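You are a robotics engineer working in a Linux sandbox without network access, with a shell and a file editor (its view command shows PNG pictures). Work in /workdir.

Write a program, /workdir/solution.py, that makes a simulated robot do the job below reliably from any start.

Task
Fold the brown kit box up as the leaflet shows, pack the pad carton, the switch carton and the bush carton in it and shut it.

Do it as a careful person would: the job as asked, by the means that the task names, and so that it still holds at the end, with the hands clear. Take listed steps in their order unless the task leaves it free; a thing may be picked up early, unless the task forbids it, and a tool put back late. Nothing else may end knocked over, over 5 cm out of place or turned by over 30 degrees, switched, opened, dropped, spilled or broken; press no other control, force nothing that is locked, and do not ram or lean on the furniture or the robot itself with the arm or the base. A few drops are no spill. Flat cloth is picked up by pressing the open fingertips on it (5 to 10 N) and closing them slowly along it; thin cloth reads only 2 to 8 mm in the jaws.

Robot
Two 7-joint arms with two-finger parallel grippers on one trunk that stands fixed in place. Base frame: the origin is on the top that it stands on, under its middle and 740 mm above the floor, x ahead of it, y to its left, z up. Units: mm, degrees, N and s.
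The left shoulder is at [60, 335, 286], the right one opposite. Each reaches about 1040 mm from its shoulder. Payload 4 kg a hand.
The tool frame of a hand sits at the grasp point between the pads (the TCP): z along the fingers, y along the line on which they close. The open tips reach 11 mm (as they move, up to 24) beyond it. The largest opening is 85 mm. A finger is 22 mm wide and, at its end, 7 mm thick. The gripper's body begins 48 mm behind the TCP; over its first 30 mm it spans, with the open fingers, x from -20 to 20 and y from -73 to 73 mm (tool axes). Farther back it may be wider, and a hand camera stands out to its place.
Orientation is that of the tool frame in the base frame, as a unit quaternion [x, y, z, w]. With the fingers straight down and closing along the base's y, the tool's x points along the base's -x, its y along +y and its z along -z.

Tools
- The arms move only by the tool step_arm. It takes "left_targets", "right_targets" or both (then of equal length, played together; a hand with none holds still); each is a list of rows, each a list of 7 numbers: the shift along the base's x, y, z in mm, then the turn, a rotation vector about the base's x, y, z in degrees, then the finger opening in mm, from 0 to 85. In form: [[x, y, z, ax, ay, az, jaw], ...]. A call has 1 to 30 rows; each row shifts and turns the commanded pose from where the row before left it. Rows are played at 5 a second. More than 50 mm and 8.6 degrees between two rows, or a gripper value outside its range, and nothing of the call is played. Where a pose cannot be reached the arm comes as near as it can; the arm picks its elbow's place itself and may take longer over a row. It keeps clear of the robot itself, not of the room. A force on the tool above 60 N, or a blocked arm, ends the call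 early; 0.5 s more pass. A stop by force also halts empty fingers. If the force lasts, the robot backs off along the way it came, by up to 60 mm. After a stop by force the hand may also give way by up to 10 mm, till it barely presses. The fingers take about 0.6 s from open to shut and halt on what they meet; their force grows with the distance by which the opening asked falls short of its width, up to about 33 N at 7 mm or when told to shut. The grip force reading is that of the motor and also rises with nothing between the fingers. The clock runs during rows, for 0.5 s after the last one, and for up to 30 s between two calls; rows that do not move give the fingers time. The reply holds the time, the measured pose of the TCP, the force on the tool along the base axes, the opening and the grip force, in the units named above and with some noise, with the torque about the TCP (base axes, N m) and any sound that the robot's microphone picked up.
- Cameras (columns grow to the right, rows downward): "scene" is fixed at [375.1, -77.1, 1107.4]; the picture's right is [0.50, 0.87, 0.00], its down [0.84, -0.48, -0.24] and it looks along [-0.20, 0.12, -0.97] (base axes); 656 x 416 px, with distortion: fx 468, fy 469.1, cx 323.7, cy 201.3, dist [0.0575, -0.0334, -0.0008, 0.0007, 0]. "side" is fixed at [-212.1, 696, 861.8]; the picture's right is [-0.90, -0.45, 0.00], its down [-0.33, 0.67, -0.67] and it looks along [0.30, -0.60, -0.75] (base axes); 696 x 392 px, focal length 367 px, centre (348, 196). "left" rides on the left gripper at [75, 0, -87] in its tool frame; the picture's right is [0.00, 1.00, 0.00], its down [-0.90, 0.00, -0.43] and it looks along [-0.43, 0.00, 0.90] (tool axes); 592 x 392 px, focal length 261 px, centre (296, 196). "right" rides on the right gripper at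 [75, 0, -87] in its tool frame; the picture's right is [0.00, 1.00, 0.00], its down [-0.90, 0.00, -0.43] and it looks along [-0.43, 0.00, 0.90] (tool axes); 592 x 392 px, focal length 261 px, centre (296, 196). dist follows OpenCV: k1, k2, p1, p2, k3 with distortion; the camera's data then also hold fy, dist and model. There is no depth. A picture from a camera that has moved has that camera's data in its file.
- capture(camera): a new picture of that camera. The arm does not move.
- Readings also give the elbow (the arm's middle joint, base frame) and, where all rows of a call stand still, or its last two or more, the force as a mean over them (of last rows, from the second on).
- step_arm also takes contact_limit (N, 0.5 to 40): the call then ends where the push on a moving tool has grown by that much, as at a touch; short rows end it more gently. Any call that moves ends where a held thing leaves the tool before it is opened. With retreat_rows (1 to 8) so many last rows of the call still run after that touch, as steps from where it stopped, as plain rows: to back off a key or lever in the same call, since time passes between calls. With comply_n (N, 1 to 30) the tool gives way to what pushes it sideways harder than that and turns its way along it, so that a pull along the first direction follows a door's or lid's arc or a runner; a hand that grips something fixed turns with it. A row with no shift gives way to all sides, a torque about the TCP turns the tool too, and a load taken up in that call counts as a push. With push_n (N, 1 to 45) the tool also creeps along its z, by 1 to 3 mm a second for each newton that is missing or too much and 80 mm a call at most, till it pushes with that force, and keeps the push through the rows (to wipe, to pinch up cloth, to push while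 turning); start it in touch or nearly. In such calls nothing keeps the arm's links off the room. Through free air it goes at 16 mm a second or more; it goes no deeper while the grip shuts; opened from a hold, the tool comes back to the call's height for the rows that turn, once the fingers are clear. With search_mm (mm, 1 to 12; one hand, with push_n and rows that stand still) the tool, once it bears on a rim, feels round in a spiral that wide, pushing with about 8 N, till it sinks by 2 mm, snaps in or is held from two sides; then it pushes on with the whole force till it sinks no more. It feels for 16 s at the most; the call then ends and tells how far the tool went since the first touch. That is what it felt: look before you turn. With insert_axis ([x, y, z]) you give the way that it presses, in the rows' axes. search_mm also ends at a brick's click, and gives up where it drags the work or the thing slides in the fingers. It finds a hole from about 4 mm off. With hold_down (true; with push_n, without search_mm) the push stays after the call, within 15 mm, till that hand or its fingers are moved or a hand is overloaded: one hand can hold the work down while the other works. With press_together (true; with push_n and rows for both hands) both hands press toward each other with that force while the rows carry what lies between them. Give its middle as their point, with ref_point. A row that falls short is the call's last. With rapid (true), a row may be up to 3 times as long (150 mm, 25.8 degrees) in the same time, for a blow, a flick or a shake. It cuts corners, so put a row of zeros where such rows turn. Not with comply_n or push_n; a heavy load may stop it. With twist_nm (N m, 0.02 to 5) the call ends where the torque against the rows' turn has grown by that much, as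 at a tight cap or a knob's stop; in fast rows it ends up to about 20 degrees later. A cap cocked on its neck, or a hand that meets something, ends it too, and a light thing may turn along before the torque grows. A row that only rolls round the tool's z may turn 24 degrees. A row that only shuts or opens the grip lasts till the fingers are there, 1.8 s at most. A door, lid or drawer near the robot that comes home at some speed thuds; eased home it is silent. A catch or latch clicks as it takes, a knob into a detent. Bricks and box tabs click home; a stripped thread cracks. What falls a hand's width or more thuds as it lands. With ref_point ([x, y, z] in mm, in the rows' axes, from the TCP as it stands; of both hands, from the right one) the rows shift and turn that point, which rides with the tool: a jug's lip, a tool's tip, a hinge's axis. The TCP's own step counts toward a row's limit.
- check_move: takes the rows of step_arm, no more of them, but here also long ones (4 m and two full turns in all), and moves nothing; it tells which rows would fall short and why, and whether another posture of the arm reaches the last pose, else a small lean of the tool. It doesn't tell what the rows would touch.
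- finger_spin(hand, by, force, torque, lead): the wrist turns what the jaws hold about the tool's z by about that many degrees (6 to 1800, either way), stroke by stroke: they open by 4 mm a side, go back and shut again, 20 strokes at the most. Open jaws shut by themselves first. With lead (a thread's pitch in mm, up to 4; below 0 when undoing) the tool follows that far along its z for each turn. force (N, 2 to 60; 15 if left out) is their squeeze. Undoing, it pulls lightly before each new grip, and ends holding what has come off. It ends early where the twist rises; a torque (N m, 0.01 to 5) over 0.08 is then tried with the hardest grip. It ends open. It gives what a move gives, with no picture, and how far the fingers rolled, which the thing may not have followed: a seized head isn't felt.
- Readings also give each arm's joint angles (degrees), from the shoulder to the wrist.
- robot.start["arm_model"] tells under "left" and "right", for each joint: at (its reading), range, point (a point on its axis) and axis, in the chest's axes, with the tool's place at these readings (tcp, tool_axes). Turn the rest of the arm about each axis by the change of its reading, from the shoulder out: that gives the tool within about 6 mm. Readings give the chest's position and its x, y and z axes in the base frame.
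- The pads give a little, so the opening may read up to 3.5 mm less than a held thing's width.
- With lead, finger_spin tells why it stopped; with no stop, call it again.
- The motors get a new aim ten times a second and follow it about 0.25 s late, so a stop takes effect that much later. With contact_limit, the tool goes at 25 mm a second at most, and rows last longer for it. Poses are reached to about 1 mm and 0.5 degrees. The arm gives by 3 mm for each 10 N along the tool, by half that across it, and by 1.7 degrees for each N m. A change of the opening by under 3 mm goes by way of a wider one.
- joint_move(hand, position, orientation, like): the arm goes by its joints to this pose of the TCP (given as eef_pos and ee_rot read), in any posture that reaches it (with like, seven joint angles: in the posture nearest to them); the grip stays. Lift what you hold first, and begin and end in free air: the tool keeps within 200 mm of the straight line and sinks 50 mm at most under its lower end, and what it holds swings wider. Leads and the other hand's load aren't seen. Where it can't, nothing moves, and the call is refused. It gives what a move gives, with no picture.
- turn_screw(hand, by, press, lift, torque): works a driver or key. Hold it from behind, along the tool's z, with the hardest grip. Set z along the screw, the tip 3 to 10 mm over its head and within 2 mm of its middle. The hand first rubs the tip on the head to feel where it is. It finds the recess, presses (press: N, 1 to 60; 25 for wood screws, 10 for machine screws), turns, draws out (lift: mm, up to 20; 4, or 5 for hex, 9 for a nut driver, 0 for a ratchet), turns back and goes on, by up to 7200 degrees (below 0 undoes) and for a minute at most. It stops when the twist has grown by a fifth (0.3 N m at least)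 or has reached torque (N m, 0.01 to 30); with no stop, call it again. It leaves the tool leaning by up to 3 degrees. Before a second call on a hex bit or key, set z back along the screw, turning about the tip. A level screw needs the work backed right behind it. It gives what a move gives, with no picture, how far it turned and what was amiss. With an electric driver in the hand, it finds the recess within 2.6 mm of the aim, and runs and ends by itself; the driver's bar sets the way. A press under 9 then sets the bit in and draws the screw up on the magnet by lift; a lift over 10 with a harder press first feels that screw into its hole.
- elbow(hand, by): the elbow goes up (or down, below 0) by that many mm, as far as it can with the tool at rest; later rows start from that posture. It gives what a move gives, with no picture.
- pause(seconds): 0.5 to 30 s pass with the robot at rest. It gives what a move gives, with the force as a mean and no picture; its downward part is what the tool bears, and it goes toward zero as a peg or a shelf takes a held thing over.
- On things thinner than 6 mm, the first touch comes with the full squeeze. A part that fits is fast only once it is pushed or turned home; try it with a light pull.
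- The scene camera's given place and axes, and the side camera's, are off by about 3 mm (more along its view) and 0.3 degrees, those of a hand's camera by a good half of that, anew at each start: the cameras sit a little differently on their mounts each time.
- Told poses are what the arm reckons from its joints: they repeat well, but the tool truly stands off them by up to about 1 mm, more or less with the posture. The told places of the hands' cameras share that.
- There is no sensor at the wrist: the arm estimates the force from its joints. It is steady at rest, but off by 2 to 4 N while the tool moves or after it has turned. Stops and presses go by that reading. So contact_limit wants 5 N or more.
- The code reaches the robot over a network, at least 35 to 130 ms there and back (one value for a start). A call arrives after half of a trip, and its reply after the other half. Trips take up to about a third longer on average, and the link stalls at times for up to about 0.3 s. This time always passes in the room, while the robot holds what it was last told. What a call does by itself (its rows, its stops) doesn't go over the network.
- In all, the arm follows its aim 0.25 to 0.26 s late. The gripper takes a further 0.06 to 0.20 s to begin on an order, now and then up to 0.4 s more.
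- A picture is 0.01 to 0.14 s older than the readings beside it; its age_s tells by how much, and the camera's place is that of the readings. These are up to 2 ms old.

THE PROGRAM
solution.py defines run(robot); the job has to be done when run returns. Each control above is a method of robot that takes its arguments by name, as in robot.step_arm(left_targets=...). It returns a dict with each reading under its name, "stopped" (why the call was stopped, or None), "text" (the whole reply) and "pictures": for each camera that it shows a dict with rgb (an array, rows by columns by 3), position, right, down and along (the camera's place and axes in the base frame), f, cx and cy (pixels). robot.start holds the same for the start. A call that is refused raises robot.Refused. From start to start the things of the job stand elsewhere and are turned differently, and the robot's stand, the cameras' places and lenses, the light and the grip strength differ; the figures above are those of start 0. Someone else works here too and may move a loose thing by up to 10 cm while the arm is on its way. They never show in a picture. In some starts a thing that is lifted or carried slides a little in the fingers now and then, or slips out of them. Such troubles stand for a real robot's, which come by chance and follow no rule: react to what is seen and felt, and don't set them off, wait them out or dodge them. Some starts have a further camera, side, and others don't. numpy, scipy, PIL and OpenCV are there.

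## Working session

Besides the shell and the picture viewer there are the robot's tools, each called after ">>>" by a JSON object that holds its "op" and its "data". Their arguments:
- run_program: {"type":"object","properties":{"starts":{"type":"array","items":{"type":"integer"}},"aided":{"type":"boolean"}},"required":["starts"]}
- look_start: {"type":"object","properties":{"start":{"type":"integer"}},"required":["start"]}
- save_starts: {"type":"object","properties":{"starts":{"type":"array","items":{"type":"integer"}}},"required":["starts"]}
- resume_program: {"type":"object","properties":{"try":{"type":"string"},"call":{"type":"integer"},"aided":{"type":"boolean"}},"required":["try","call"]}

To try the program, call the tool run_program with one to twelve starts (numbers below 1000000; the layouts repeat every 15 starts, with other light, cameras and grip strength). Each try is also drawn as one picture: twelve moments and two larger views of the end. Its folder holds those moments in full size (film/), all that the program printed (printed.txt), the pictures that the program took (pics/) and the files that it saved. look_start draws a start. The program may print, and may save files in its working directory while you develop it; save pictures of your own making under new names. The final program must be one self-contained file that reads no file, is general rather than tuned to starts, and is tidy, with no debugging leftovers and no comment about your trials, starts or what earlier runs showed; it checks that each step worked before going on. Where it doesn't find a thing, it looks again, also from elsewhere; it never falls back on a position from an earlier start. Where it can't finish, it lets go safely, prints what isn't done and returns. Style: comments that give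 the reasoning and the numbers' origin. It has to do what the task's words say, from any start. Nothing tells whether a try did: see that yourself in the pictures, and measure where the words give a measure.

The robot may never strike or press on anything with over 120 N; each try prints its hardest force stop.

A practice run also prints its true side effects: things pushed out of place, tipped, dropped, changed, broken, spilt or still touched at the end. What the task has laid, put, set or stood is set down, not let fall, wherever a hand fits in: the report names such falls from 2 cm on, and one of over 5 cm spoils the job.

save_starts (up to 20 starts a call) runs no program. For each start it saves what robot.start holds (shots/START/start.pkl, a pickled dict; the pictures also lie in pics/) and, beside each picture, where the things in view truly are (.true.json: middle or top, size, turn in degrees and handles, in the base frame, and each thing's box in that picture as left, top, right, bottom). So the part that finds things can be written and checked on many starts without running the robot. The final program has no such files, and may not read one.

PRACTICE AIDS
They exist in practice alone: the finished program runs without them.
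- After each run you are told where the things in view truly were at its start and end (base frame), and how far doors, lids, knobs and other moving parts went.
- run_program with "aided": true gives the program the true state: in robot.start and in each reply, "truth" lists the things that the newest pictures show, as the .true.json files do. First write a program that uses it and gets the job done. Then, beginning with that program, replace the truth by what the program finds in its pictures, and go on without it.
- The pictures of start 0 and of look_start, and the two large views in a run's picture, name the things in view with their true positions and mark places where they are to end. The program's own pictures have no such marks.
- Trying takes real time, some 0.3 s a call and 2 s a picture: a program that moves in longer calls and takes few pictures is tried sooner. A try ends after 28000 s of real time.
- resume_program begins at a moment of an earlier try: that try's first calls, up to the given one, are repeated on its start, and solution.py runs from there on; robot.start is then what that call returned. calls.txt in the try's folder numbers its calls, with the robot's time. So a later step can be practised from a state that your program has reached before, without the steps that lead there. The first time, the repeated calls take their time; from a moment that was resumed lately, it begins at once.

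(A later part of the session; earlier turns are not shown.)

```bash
    return [tip_at(crease.point(0, 26, along), facing(-cos(lean) * Z - sin(lean) * crease.axis, flip * crease.axis), 3)._replace(jaw=30)
            for lean in (0, 15, -15, 30, -30) for along in (0, 35, -35) for flip in (1, -1)
            for side in HANDS if angles.get(side + " side", 0) > 75
            for crease in [Crease(side + " side", angles)]]


Carton = namedtuple("Carton", "place size z")  # size as it lies: length, width, height


def carton_dots(carton):
    length, width, height = carton.size
    dots = grid(np.linspace(-length / 2, length / 2, 9), np.linspace(-width / 2, width / 2, 7),
                [carton.z + height / 2, carton.z + height])
    return carton.place.to_base(dots)


def carton_grips(carton, others, spare):
    """The grips on a carton (its frame) for which the fingers, opened by so much more than
    its width, have room among other things. The upright ones come first."""
    found = {}
    for tilt, turn in itertools.product((0, 12, -12, 24, -24, 36, -36), (0, 180, 90, 270)):
        width = carton.size[1 if turn % 180 == 0 else 0]
        height = max(4, carton.size[2] - 24) + 11 * abs(sin(tilt))
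        grip = tip_at(height * Z, rz(turn) @ ry(tilt) @ facing(-Z, X), width)
        p, axes, _ = carton.place.pose(shifted(grip, carton.z * Z))
        if width < 75 and (to_balls(hand_balls(p, axes, min(85, width + spare)), others, 0) - RADII[9:]).min() > -2:
            found[tilt, turn] = grip
    return found


def carton_route(room, carton, goal, dots):
    """Twelve points for a carton's underside, from over where it lies to over a goal: above the
    bench, well away from the robot's stand, and no higher than the dots underneath demand."""
    a, b = (np.array([*c.place[:2], 0.0]) for c in (carton, goal))
    radius, t = np.hypot(*carton.size[:2]) / 2, np.linspace(0, 1, 12)[:, None]
    bends = grid(*[np.arange(-240, 241, 40)] * 2, [0])
    routes = a + (b - a) * t + 4 * t * (1 - t) * bends[:, None]
    below = cdist(routes.reshape(-1, 3)[:, :2], dots[:, :2]) < radius + 12 + norm(b - a) / 15
    routes[..., 2] = (below * dots[:, 2]).max(1).reshape(-1, 12) + 14
    gap = np.min([room.gaps(routes + z * Z) for z in (15, 70)], 0)[:, 1:-1]
    edge = room.inside(routes)[:, 1:-1].min(1)
    cost = (norm(bends) + 2 * np.maximum(0, 140 - gap).mean(1) + 3 * np.maximum(0, 70 - edge)
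            + 5 * routes[..., 2].mean(1))
    cost[(gap.min(1) < radius + 5) | (edge < 20)] = np.inf
    return routes[cost.argmin()] if np.isfinite(cost.min()) else None


def carton_paths(room, carton, goals, dots):
    """Hand paths (base frame) that take a carton to one of some goals: over it, at it, along a
    route and at the goal. With each path goes its goal."""
    found, picks = [], carton_grips(carton, dots, 14)
    for goal in goals:
        route, puts = carton_route(room, carton, goal, dots), carton_grips(goal, dots, 6)
        if route is None:
            continue
        t = np.linspace(0, 1, len(route))
        yaws = carton.place.yaw + wrap(goal.place.yaw - carton.place.yaw) * t
        # Close by its column an arm can only reach with the hand leaning outward.
        middle = route[len(route) // 2]
        lean_axis = unit(np.cross(Z, middle - SHOULDER * [1, np.sign(middle[1]), 1]))
        for key, lean in itertools.product(picks.keys() & puts.keys(), (0, 25)):
            grip, leans = picks[key], lean * np.minimum(1, 3 * np.minimum(t, 1 - t))
            turns = [about(lean_axis, a) @ rz(yaw) for a, yaw in zip(leans, yaws)]
            at, to = (c.place.pose(shifted(grip, c.z * Z)) for c in (carton, goal))
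            way = [Pose(point + 45 * sin(a) * Z + turn @ grip.p, turn @ grip.R, grip.jaw)
                   for point, turn, a in zip(route, turns, leans)]
            over = shifted(at, 75 * Z)._replace(jaw=min(85, grip.jaw + 18))
            found.append((abs(key[0]) + lean + abs(yaws[-1] - yaws[0]) / 20, [over, at, *way, to], goal))
    found.sort(key=lambda f: f[0] + 2 * goals.index(f[2]))
    return [f[1] for f in found], [f[2] for f in found]


def best_arm(room, paths, now):
    """An arm for one of some paths (base frame; the earlier, the better liked): the hand, the
    path's number and the postures along it. None if no arm can play any."""
    chances = []
    for hand in HANDS if paths else ():
        found = room.options(hand, stacked(paths))
        cost = np.abs(found.q[0] - now[hand]).max(-1) / 1000 + 0.4 * found.path / len(paths)
        chances += [(merit - c, c, hand, k, q) for merit, c, k, q in zip(found.merit, cost, found.path, found.q[0])]
    best, liking = None, -np.inf
    for hope, cost, hand, k, q in sorted(chances, key=lambda chance: -chance[0])[:40]:
        if hope < liking + 0.05:
            break
        trace, merit = room.rehearse(hand, q, paths[k])
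        if merit > 0.05 and merit - cost > liking:
            best, liking = (hand, k, trace), merit - cost
    return best
''')
s=open('src/p5_sight.py').read()
moved=''
for f,n in(('def ramp(','# The colours as read'),('def oblong(','def within_reach')):
    a=s.index(f); b=s.index(n); moved+=s[a:b]; s=s[:a]+s[b:]
s=s.replace('Carton = namedtuple("Carton", "size colour")','Looks = namedtuple("Looks", "size colour")').replace(': Carton((',': Looks((')
open('src/p5_sight.py','w').write(s)
s=open('src/p1_geometry.py').read().replace('def grid(',moved+'def grid('); open('src/p1_geometry.py','w').write(s)
s=open('src/p2_arm.py').read()
s=s.replace('TIPS = slice(18, 20)\n','TIPS = slice(18, 20)\nNO_TIPS = np.r_[0:9, 11:15]  # of the hand\'s balls alone\n').replace('''    def gaps(self, points):
        gap = np.min([to_rod(points, a, b) - r for a, b, r in STAND], 0)
''','''    def gaps(self, points, stand=True):
        gap = np.where(stand, np.min([to_rod(points, a, b) - r for a, b, r in STAND], 0), np.inf)
''').replace("rest=0, **options","rest=0, laden=False, **options").replace('if "left the tool" not in text:','if laden or "left the tool" not in text:')
open('src/p2_arm.py','w').write(s)
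s=open('src/p3_box.py').read()
s=s.replace("def card_dots(*states, above=-1.0):","def card_dots(*states, above=-1.0, without=()):").replace('''                      for angles in states for name, (turn, shift) in frames(angles).items()])''','''                      for angles in states for name, (turn, shift) in frames(angles).items()
                      if name not in without])''')
open('src/p3_box.py','w').write(s)
E
cat > src/p6_work.py <<'E'


# ---------------------------------------------------------------- the handwork

class Hands(Eyes):
    """Brings the hands to their work, and the work to the hands. Poses are in the box frame."""

    holding = None  # the hand that presses the box down, the panel, and which of HOLDS

    def go(self, hand, path, **options):
        if not self.play(hand, [self.box.pose(pose) for pose in path], **options):
            raise Trouble("the %s hand was stopped" % hand)

    def give(self, hand, force):
        """How far beyond a pose the hand must be told to go to push with a force there."""
        turn = rz(self.box.yaw)
        return turn.T @ compliance(hand, self.joints(hand)) @ turn @ force

    def here(self, hand):
        told = self.told[hand]
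        return Pose(self.box.from_base(self.measured(hand).p), rz(-self.box.yaw) @ told.R, told.jaw)

    def insist(self, hand, pose):
        """Make up for what the arm has given way at a pose. Returns that shift."""
        short = pose.p - self.here(hand).p
        short *= min(1, 8 / max(norm(short), 1e-6))
        self.go(hand, [shifted(pose, short)])
        return short

    def still_there(self, place, *hands):
        self.see_box(*hands)
        if shift_between(place, self.box) > 25:
            raise Trouble("the box isn't where it was")

    def engage(self, job):
        """Set one hand to hold the box and bring the other to the start of a job."""
        place, best = self.box, None
        for plan in plans(self.room, job, place, {hand: self.joints(hand) for hand in HANDS})[:12]:
            hand, other, hold = plan.hand, OTHER[plan.hand], HOLDS[job.hold][plan.hold]
            holder, merit = self.room.rehearse(other, plan.hold_q, [place.pose(pose) for pose in hold])
            merit = min(merit, self.room.rehearse(
                hand, plan.q, [place.pose(pose) for pose in job.paths[plan.way]],
                [(arm_balls(other, holder[-1], 0.0), RADII)])[1])
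            if merit > (best[0] if best else 0):
                best = merit, plan, holder
            if merit > 0.7 * plan.merit:
                break
        if best is None:
            raise Unreachable("the arms can't reach the work")
        _, plan, holder = best
        hand, other, hold = plan.hand, OTHER[plan.hand], HOLDS[job.hold][plan.hold]
        self.note("plan", plan, best[0])  # dev
        self.withdraw(hand)
        if self.holding != (other, job.hold, plan.hold) or np.abs(holder[-1] - self.joints(other)).max() > 20:
            self.withdraw(other)
            self.make_way(hand, holder[[0, -1]])
            self.travel(other, place.pose(hold[0]), plan.hold_q, self.things())
            self.still_there(place, *HANDS)
            if job.hold != "front":
                # 32 N hold the box against some 20 N. An arm far off its aim counts as blocked.
                give = self.give(other, -32 * Z)
                self.go(other, [shifted(hold[1], 3 * Z)], mm=20)
                self.holding = other, job.hold, plan.hold
                self.go(other, [shifted(hold[1], give * min(1, 27 / norm(give)) - Z)], mm=7, rest=1)
        self.travel(hand, self.box.pose(job.paths[plan.way][0]), plan.q, self.things())
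        self.still_there(self.box, *HANDS)
        return hand, job.ways[plan.way], plan.hold

    def arrange(self, stages, elsewhere):
        """Have the box lie where a step of the first of some stages can be done, with no carton
        in the way. Returns that step."""
        for _ in range(6):
            self.see_box(*HANDS)
            jobs, angles = [], dict(self.angles)
            for stage in stages:
                jobs.append([step.job(angles, step.name, step.top) for step in stage])
                for step in stage:
                    angles.update(step.result)
            merits = [suits(self.room, job, self.box, {}, moved=False) for job in jobs[0]]
            k = int(np.argmax(merits))
            if merits[k] > 0.12 and not elsewhere:
                low = hand_balls(*jobs[0][k].stack)[..., 9:11, :].reshape(-1, 3)
                if jobs[0][k].hold:
                    self.clear_away(self.box.to_base(low[low[:, 2] < 45]), 22, [self.box])
                return stages[0][k]
            self.move_box(jobs, elsewhere)
            elsewhere = False
        raise Trouble("the box doesn't get to where the arms reach it")

    def move_box(self, jobs, elsewhere):
        """Slide the box to a better place: by a side if one stands up, else by friction."""
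        grips, dots = wall_grips(self.angles), card_dots(self.angles)[::3]

        def toll(place):
            shift = shift_between(self.box, place)
            return (shift / 1000 + 0.2 * len(self.in_the_way(place.to_base(dots), 35))
                    + 20 * (elsewhere and shift < 35))

        yaws = self.box.yaw + np.arange(0, 360, 15 if grips else 360)
        for goal in good_places(self.room, jobs if grips else jobs[:1], self.box, yaws, toll)[:25]:
            route = box_route(self.room, self.angles, self.box, goal)
            if route:
                break
        else:
            raise Trouble("there is no place where the arms reach the box")
        self.note("move", goal, len(route))  # dev
        for hand in HANDS:
            self.withdraw(hand)
        for _ in range(5):
            self.clear_away(np.vstack([place.to_base(dots) for place in route]), 14, route)
            self.carry(route, grips) if grips else self.drag(route)
            route = box_route(self.room, self.angles, self.box, goal)
            if shift_between(self.box, goal) < 15 or not route:
                return

    def reach_along(self, route, poses):
        """Bring a hand over one of some poses with which it can go far along the box's route."""
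        place = self.box
        for count in sorted({len(route), len(route) * 2 // 3 + 1, len(route) // 3 + 1, 1})[::-1]:
            part = route[:count]
            paths = [[place.pose(shifted(pose, 65 * Z))] + [p.pose(pose) for p in [place] + part[::-2][::-1]]
                     for pose in poses]
            try:
                hand, k = self.alone(paths)
            except Unreachable:
                continue
            self.still_there(place, hand)
            return hand, poses[k], part
        raise Trouble("no arm reaches the box to move it")

    def carry(self, route, grips):
        hand, grip, route = self.reach_along(route, grips)
        self.go(hand, [grip], mm=20)
        self.go(hand, [grip._replace(jaw=0)], jaw=85, rest=3)
        start = self.measured(hand)
        if start.jaw > 1:
            self.play(hand, [place.pose(grip._replace(jaw=0)) for place in route], mm=14, laden=True)
            end = self.measured(hand)
            yaw = self.box.yaw + turn_between(start.R, end.R)[2]
            self.box = Place(*(end.p - rz(yaw) @ grip.p)[:2], wrap(yaw))
        self.let_go(hand, grip.jaw)
        self.see_box(hand)

    def drag(self, route):
        # The pads grip card better than the bench does. The blank's weight is centred at y = 65.
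        presses = [pressing((0, y, CARD), azimuth, tilt, flip) for y in (65, 40, 90, 10)
                   for tilt, flip in ((20, 1), (20, -1), (40, 1)) for azimuth in range(0, 360, 30)]
        hand, press, route = self.reach_along(route, presses)
        press = shifted(press, self.give(hand, -8 * Z) - Z)
        self.go(hand, [shifted(press, 10 * Z), press], mm=15)
        self.play(hand, [place.pose(press) for place in route], mm=8)
        self.withdraw(hand)
        self.box = route[-1]
        self.see_box(hand, spread=60)

    def in_the_way(self, points, gap):
        return [name for name, carton in self.cartons.items()
                if len(points) and cdist(carton_dots(carton)[:, :2], points[:, :2]).min() < gap]

    def dots_around(self, name):
        """Dots on the box and on all cartons but one."""
        cartons = {**self.cartons, **self.packed_cartons()}
        return np.vstack([self.box.to_base(card_dots(self.angles))]
                         + [carton_dots(carton) for other, carton in cartons.items() if other != name])

    def clear_away(self, points, gap, places):
        """Put the cartons aside that lie near some points, clear of the box at some places."""
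        self.see_cartons()
        for _ in range(6):
            near = self.in_the_way(points, gap)
            for name in near:
                try:
                    self.put_aside(name, places)
                    break
                except Unreachable:  # one of the others may hem it in
                    if name == near[-1]:
                        raise Trouble("the %s carton can't be put aside" % name)
            if not near:
                return

    def put_aside(self, name, places):
        carton = self.cartons[name]
        radius = np.hypot(*carton.size[:2]) / 2
        needed = np.vstack([place.to_base(card_dots(self.angles)[::3]) for place in [self.box] + places])
        spots = self.room.places(25, [0]) * [1, 1, 0]
        reaches = np.array([norm((spots - SHOULDER * MIRROR[hand])[:, :2]) for hand in HANDS]).min(0)
        slack = np.min([self.room.inside(spots) - radius - 10, self.room.gaps(spots + 70 * Z) - 80,
                        cdist(spots[:, :2], needed[:, :2]).min(1) - radius - 40,
                        cdist(spots[:, :2], self.dots_around(name)[:, :2]).min(1) - radius - 28,
                        reaches - 200, 680 - reaches], 0)
        cost = norm(spots[:, :2] - carton.place[:2]) + norm(spots[:, :2] - places[-1][:2]) - 8 * np.minimum(slack, 30)
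        chosen = []
        for spot in spots[slack > 0][np.argsort(cost[slack > 0])]:
            if all(norm(spot - other) > 70 for other in chosen):
                chosen.append(spot)
        for spot in chosen[:10]:
            try:
                return self.move_carton(name, [
                    Carton(Place(*spot[:2], carton.place.yaw + turn), carton.size, 0)
                    for turn in (0, 45, -45, 90, -90, 135, -135, 180)])
            except Unreachable:
                continue
        raise Unreachable("there is no spot for the %s carton" % name)

    def move_carton(self, name, goals):
        """Pick a carton up and set it down at one of some goals."""
        seen = self.cartons[name]
        paths, ends = carton_paths(self.room, seen, goals, self.dots_around(name))
        hand, k = self.alone(paths)
        (over, at, *way, to), goal = paths[k], ends[k]
        self.note("carton", name, hand, goal)  # dev
        self.see_carton(name, hand)
        now = self.cartons[name]
        turn = wrap(2 * (now.place.yaw - seen.place.yaw)) / 2
        if now.size != seen.size or abs(turn) > 10 or norm(np.subtract(now.place, seen.place)[:2]) > 15:
            raise Trouble("the %s carton isn't where it was" % name)
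        at = now.place._replace(yaw=turn).pose(shifted(at, -seen.place.to_base(0 * Z)))
        self.play(hand, [shifted(at, 40 * Z)._replace(jaw=over.jaw)], mm=20)
        if not self.play(hand, [at._replace(jaw=over.jaw)], contact_limit=8):
            raise Trouble("the fingers don't get down beside the %s carton" % name)
        grip = max(0, at.jaw - 10)  # the full squeeze takes 7 mm
        self.play(hand, [at._replace(jaw=grip)], jaw=85, rest=3)
        arrived = self.holds(hand, at.jaw) and self.play(
            hand, [pose._replace(jaw=grip) for pose in [shifted(at, 10 * Z)] + way], mm=25, degrees=8, laden=True)
        if self.holds(hand, at.jaw):
            # Down till it stands, at the goal or wherever the way was cut short.
            self.play(hand, [shifted(self.told[hand], (to.p[2] - 3 - self.told[hand].p[2]) * Z)],
                      laden=True, contact_limit=6)
        arrived = arrived and self.holds(hand, at.jaw) and self.measured(hand).p[2] < to.p[2] + 12
        self.resync(hand)
        self.let_go(hand, at.jaw + 7)
        if not arrived:
            self.find_carton(name)
            raise Trouble("the %s carton didn't get to its place" % name)
        self.cartons[name] = goal
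        self.see_carton(name, hand)


class Packer(Hands):
    """The leaflet's steps."""

    def lift_edge(self, hand, way, name, length):
        """Raise a flat panel by friction: the fingers stand on the bench, press on its edge
        towards the crease with 14 N, and carry the edge along its arc against the crease's
        200 N mm. Returns once the edge stays clear of the bench."""
        crease = way.crease
        for newtons in (14, 14, 17, 17):
            if self.angles.get(name, 0) > 9:
                return
            self.go(hand, [way.at(length + 8, 4)], mm=25)
            bias = self.force(hand)
            self.go(hand, [way.at(length + 8, -3.5), way.at(length - 2, -3.5)], mm=5)
            for _ in range(3):
                give = self.give(hand, -newtons * crease.out - 2 * Z) - crease.out
                self.go(hand, [shifted(self.here(hand), give)], rest=1)
                if (self.force(hand) - bias) @ rz(self.box.yaw) @ crease.out > 0.8 * newtons:
                    break
            self.note("pre", hand)  # dev
            hinge = shifted(self.here(hand), -(length + 1) * crease.out)
            self.go(hand, [shifted(hinge, length * crease.ray(a) + self.give(
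                hand, 200 / length * crease.ray(a + 90) - newtons * crease.ray(a)))
                for a in np.linspace(0, 50, 7)[1:]], mm=30)
            self.go(hand, [way.at(length + 14, 45), way.at(length + 14, 60)], mm=15)
            self.gauge({name: 20}, np.arange(0, 40, 2))
        if self.angles[name] <= 9:
            raise Trouble("the %s doesn't come up from the bench" % name)

    def fold(self, step):
        name, length, rest = step.name, PANELS[step.name].length, step.result[step.name]
        hand, way, _ = self.engage(fold_job(self.angles, name, step.top))
        self.lift_edge(hand, way, name, length)
        start = min(self.angles[name], 20)
        self.go(hand, [way.at(length + 12, 40), way.against((0, 0), start, length, gap=12)], mm=20)
        over = [way.against((0, 0), a, length) for a in np.linspace(start, step.top, 15)]
        self.go(hand, over, mm=15)
        self.insist(hand, over[-1])
        self.wait(SET_TIME)
        self.note("top", hand)  # dev
        self.angles.update(step.result)
        self.go(hand, [way.against((0, 0), a, length, gap=5) for a in np.linspace(step.top, rest - 8, 8)[1:]], mm=20)
        self.withdraw(hand)
        self.check(step)

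    def fold_ear(self, step):
        name, now = step.name, self.angles[step.name]
        hand, way, _ = self.engage(ear_job(self.angles, name, step.top))
        self.go(hand, [way.at(now, 14)], mm=20)
        self.go(hand, [way.at(a) for a in np.linspace(now, step.top, 12)], mm=20)
        self.wait(SET_TIME)
        self.note("top", hand)  # dev
        self.angles.update(step.result)
        self.go(hand, [way.at(a) for a in (120, 100, 75, 60)] + way.nudge() * ("front" in name), mm=18)
        self.withdraw(hand)
        self.check(step)

    def check(self, step):
        rest = step.result[step.name]
        self.gauge({step.name: rest}, np.arange(-40 if "ear" in step.name else 0, rest + 20, 2))
        if self.angles[step.name] < rest - 9:
            raise Trouble("the %s has sprung back to %d degrees" % (step.name, self.angles[step.name]))

    def roll_over(self, step):
        hand, way, _ = self.engage(roll_job(self.angles, step.name, step.top))
        path, end, out = roll_path(way), 18 * np.sign(way.lean), way.crease.out
        if self.angles.get("front wall", 0) < 20:
            edge = Pusher(Crease("wall top", {}), way.along, way.lean, way.flip)
            self.lift_edge(hand, edge, "wall top", 60.9 if way.along else 57.9)  # on a tab, or between them
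            self.go(hand, [way.at(124, 4, along=end)], mm=20)
        else:
            self.go(hand, [way.at(85, 85, along=end), way.at(85, 45, along=end)], mm=20)
            path = path[4:]
        self.angles.update(zip(FRONT, (50, 25, 75)))  # where it springs back to unless it latches
        self.go(hand, path, mm=9)
        self.note("over", hand)  # dev
        # The trailing flank draws the inner wall back against the ears with 14 N, to which both
        # arms and the fingers (4 mm) give way. Then the upper finger presses the wall top down.
        pull = (self.give(hand, 14 * out) + self.give(OTHER[hand], 14 * out)) @ out + 4 - 7
        self.go(hand, [way.at(-17, 28, -1, end), way.at(-6, 22, -1, end), way.at(pull - 3, 15, -1, end),
                       way.at(pull, 8, -1, end)], mm=5)
        self.note("pull", hand)  # dev
        self.go(hand, [way.at(pull, 64 - 92 * abs(sin(way.lean)), -1, end), way.astride(pull, 64, 0)], mm=6, jaw=10)
        clicks = self.clicks
        for twist, newtons in ((12, 34), (8, 40), (16, 40)):
            self.go(hand, [way.astride(pull, 64, twist)])
            self.go(hand, [way.astride(pull, 58, twist),
                           shifted(way.astride(pull, 53, twist), self.give(hand, -newtons * Z))], mm=4, rest=2)
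            self.note("press", hand)  # dev
            if self.clicks >= clicks + 2:
                self.angles.update(step.result)
                break
        self.go(hand, [way.astride(-8, 66, twist), way.astride(-25, 72, 0)])
        self.withdraw(hand)
        if self.clicks == clicks:
            raise Trouble("the tabs haven't clicked home")
        self.angles.update(step.result)
        self.see_box(*HANDS)

    def raise_back(self, step):
        """The lid is first carried up by its flap. That holds it straight, so that the back
        wall's crease is the one to yield; it then stays the softer of the two."""
        hand, way, _ = self.engage(raise_job(self.angles, step.name, step.top))
        start = self.angles.get("back wall", 0)
        if start < 15:
            self.go(hand, [way.round_flap(start, 95, 50)], mm=20)
            self.go(hand, [way.round_flap(start, 95, 0)], rest=2)
            up = [way.round_flap(a, 95 + a / 4, 0) for a in range(18, 73, 6)]
            self.go(hand, up, mm=25)
            self.wait(SET_TIME)
            self.go(hand, up[:0:-1], mm=30)
            self.go(hand, [way.round_flap(24, 101, 50)], rest=2)
            self.go(hand, [way.round_flap(24, 101, 50, 60)], mm=20)
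            self.gauge({"back wall": 24}, np.arange(0, 50))
            start = self.angles["back wall"]
            if start < 15:
                raise Trouble("the lid has sunk back")
        self.go(hand, [shifted(way.behind(start, 30), 85 * Z), way.behind(start, 30)], mm=25, degrees=8, jaw=30)
        self.go(hand, [way.behind(a) for a in np.linspace(start, step.top + 9, 12)], mm=25)
        self.wait(SET_TIME)
        self.note("top", hand)  # dev
        self.go(hand, [way.behind(a, 8) for a in np.linspace(95, 28, 10)]
                + [way.behind(28, 35), shifted(way.behind(28, 35), 80 * Z)], mm=25)
        self.gauge(step.result, np.arange(0, 70))
        if self.angles["back wall"] < 28:
            raise Trouble("the back wall hasn't come up")

    def pack(self, step):
        name = step.name
        for hand in HANDS:
            self.withdraw(hand)
        self.see_box(*HANDS)
        self.see_cartons()
        for again in (False, True):
            slot = self.box.to_base((SLOTS[name], 3, 0))
            try:
                self.move_carton(name, [Carton(Place(*slot[:2], self.box.yaw + turn), self.cartons[name].size, CARD)
                                        for turn in (90, -90)])
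                break
            except Unreachable:
                if again:
                    raise
                self.put_aside(name, [self.box])  # where it can be taken another way
        carton = self.cartons[name]
        corners = self.box.from_base(carton.place.to_base(oblong(*carton.size[:2])))
        if (np.abs(corners[:, :2]) > (84, 66)).any():  # the wings and the flap need the rest
            raise Trouble("the %s carton doesn't lie clear inside the box" % name)
        del self.cartons[name]
        self.packed[name] = carton._replace(place=Place(*corners.mean(0)[:2], carton.place.yaw - self.box.yaw))

    def shut(self, step):
        rear, way, k = self.engage(shut_job(self.angles, step.name, step.top))
        front, tucker, start = OTHER[rear], TUCKERS[k], lid_slope(self.angles)

        def on_flap(lid, flap, gap=0):
            slope = 90 - lid
            return tucker.at(*((-173.4, 52.9) + link(163, slope) + link(27, slope - flap)
                               + link(CARD / 2 + gap, slope - flap + 90)))

        # The front hand keeps the box from sliding till the lid is past the upright.
        self.go(front, [tucker.at(20, 30), tucker.at(2, 30)], mm=20)
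        self.go(rear, [way.behind(start, 30)] + way.swing(start), mm=20)
        self.go(front, [tucker.at(55, 30)], mm=20)
        self.go(rear, [way.on_lid(45, 100), way.on_lid(55, 76)], mm=8)
        self.note("wings", rear)  # dev
        self.go(rear, [way.on_lid(55, 72, 85), way.on_lid(66, 70, 85), way.on_lid(66, 83, 85)], mm=8)
        self.note("stop", rear)  # dev
        # At 97 degrees the flap's edge just clears the front wall.
        self.go(front, [tucker.at(50, 110), on_flap(66, 58, 10)], mm=20)
        self.go(front, [on_flap(66, flap) for flap in np.linspace(60, 109, 7)])
        short = self.insist(front, on_flap(66, 109))
        self.note("flap", front)  # dev
        self.go(rear, [way.on_lid(71, 81, 85)], mm=4)
        self.go(front, [shifted(on_flap(lid, 109), short) for lid in (70, 74, 77.5)], mm=6)
        self.note("down", front)  # dev
        self.go(rear, [way.on_lid(79, 78, 85)], mm=4)
        self.note("in", rear)  # dev
        self.go(front, [shifted(on_flap(77.5, 109), -25 * Y)], mm=6)
        self.go(rear, [way.on_lid(step.top + 1.5, 76, 85)], mm=4)
        self.wait(SET_TIME)
        self.note("shut", rear)  # dev
        self.go(rear, [shifted(way.on_lid(90, 70, 85), 10 * Z), shifted(way.on_lid(90, 60, 85), 90 * Z)], mm=15)
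        self.go(front, [tucker.at(40, 130)], mm=20)
        self.angles.update(step.result)
        self.gauge({"lid": 91}, np.arange(40, 97))
        if self.angles["lid"] < 87:
            raise Trouble("the lid stands open")

    def work(self):
        """Go through the stages. A step that fails is begun again from a fresh look."""
        doers = {fold_job: self.fold, ear_job: self.fold_ear, roll_job: self.roll_over,
                 raise_job: self.raise_back, pack_job: self.pack, shut_job: self.shut}
        failures, elsewhere = 0, False
        while self.stages:
            try:
                step = self.arrange(self.stages, elsewhere)
                self.note("step", step.name)  # dev
                doers[step.job](step)
            except Trouble as why:
                failures, elsewhere = failures + 1, isinstance(why, Unreachable)
                if failures > 6:
                    raise
                print("Trying again, as %s." % why)
                self.note("retry", why)  # dev
                self.hands_off()
                continue
            failures, elsewhere = 0, False
            self.stages[0].remove(step)
            self.stages = [stage for stage in self.stages if stage]
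E
cat > src/p5b_eyes.py <<'E'


class Eyes(Arms):
    """Keeps track of the box, its creases and the cartons, and moves the arms among them."""

    def __init__(self, robot):
        super().__init__(robot)
        self.box, self.angles, self.cartons, self.packed = None, {}, {}, {}
        self.stages = [list(stage) for stage in STAGES]

    def packed_cartons(self):
        return {name: carton._replace(place=Place(*self.box.to_base([*carton.place[:2], 0])[:2],
                                                  self.box.yaw + carton.place.yaw))
                for name, carton in self.packed.items()}

    def things(self):
        dots = card_dots(self.angles, above=15)
        return [(self.box.to_base(dots), 4.0)] if len(dots) else []

    def holds(self, hand, width):
        return abs(self.measured(hand).jaw - width) < 5

    def withdraw(self, hand):
        if self.holding and self.holding[0] == hand:
            self.holding = None
            self.resync(hand)
        if self.told[hand].p[2] < 105:
            self.play(hand, [shifted(self.told[hand], (110 - self.told[hand].p[2]) * Z)], mm=25)

    def let_go(self, hand, jaw):
        self.play(hand, [self.told[hand]._replace(jaw=min(jaw, 85))], jaw=85, rest=3)
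        self.withdraw(hand)

    def hands_off(self):
        for hand in sorted(HANDS, key=lambda hand: bool(self.holding) and self.holding[0] == hand):
            if self.measured(hand).jaw > self.told[hand].jaw + 2:
                self.let_go(hand, self.measured(hand).jaw + 15)
            self.withdraw(hand)

    def make_way(self, hand, avoid):
        """Take an arm out of the way of some postures of the other, by as little as will do."""
        self.withdraw(hand)
        now, jaw = self.joints(hand), self.told[hand].jaw
        aloft = np.array([[a, b, 0, c, 0, np.copysign(d, now[5]), now[6]] for a in range(-150, 151, 15)
                          for b in (-30, -10, 10) for c in (50, 80) for d in (40, 90)])
        q = np.vstack([now, aloft, (now + aloft) / 2])
        others = [(arm_balls(OTHER[hand], posture, 85.0), RADII) for posture in avoid]
        gap = self.room.clearance(hand, q, jaw, [self.balls(OTHER[hand])] + others + self.things(), 40)
        k = np.argmax(np.minimum(gap, 40) - 0.02 * np.abs(q - now).max(1))
        if k:
            self.travel(hand, Pose(*forward(hand, q[k])[2:], jaw), q[k], self.things())

    def alone(self, paths):
        """Bring an arm to the start of one of some paths (base frame), with the other arm out
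        of its way. Returns the hand and the path's number."""
        best = best_arm(self.room, paths, {hand: self.joints(hand) for hand in HANDS})
        if best is None:
            raise Unreachable("no arm reaches")
        hand, k, trace = best
        self.withdraw(hand)
        self.make_way(OTHER[hand], trace[::3])
        self.travel(hand, paths[k][0], trace[0], self.things())
        return hand, k
E
python3 - <<'E'
s=open('src/p1_geometry.py').read().replace('''    """A step could not be done."""
''','''    """A step could not be done."""


class Unreachable(Trouble):
    """The arms can't do a thing where it lies."""
'''); open('src/p1_geometry.py','w').write(s)
s=open('src/p2_arm.py').read().replace('''    def __init__(self, robot, room):
        self.robot, self.room = robot, room
''','''    def __init__(self, robot):
        self.robot, self.room, self.clicks = robot, None, 0
''').replace('''            if self.reply["stopped"] or "out of''','''            self.clicks += sum(heard.count("click") for heard in re.findall("heard:.*", text))
            if self.reply["stopped"] or "out of'''); open('src/p2_arm.py','w').write(s)
s=open('src/p4_jobs.py').read().replace('SLOTS = {','SET_TIME = 4.5  # seconds; a longer hold adds nothing\nSLOTS = {'); open('src/p4_jobs.py','w').write(s)
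E
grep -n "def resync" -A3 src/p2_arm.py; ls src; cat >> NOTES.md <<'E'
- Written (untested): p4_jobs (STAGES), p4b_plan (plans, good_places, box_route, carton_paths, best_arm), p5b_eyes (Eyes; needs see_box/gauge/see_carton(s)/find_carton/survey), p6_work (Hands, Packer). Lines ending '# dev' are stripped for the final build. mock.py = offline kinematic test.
E
```

```text
296:    def resync(self, hand):
297-        self.told[hand] = self.measured(hand)._replace(jaw=self.told[hand].jaw)
298-
299-    def play(self, hand, path, mm=10.0, degrees=5.0, jaw=12.0, rest=0, laden=False, **options):
p1_geometry.py
p2_arm.py
p3_box.py
p4_jobs.py
p4b_plan.py
p5_sight.py
p5b_eyes.py
p6_work.py
```

```bash
cd /workdir && ls && cat build && wc -l src/*.py
```

```text
build
e.py
f
kin.py
l2
lay.py
lg
maps.py
pics
prim.py
pv.py
runs
sh
shots
sim.py
solution.py
src
start0
t1.py
t2.py
t3.py
tmp
vis.py
#!/bin/bash
cd /workdir; cat src/p*.py "$@" > solution.py
  149 src/p1_geometry.py
  350 src/p2_arm.py
   91 src/p3_box.py
  234 src/p4_jobs.py
  217 src/p4b_plan.py
  249 src/p5_sight.py
   63 src/p5b_eyes.py
  447 src/p6_work.py
 1800 total
```

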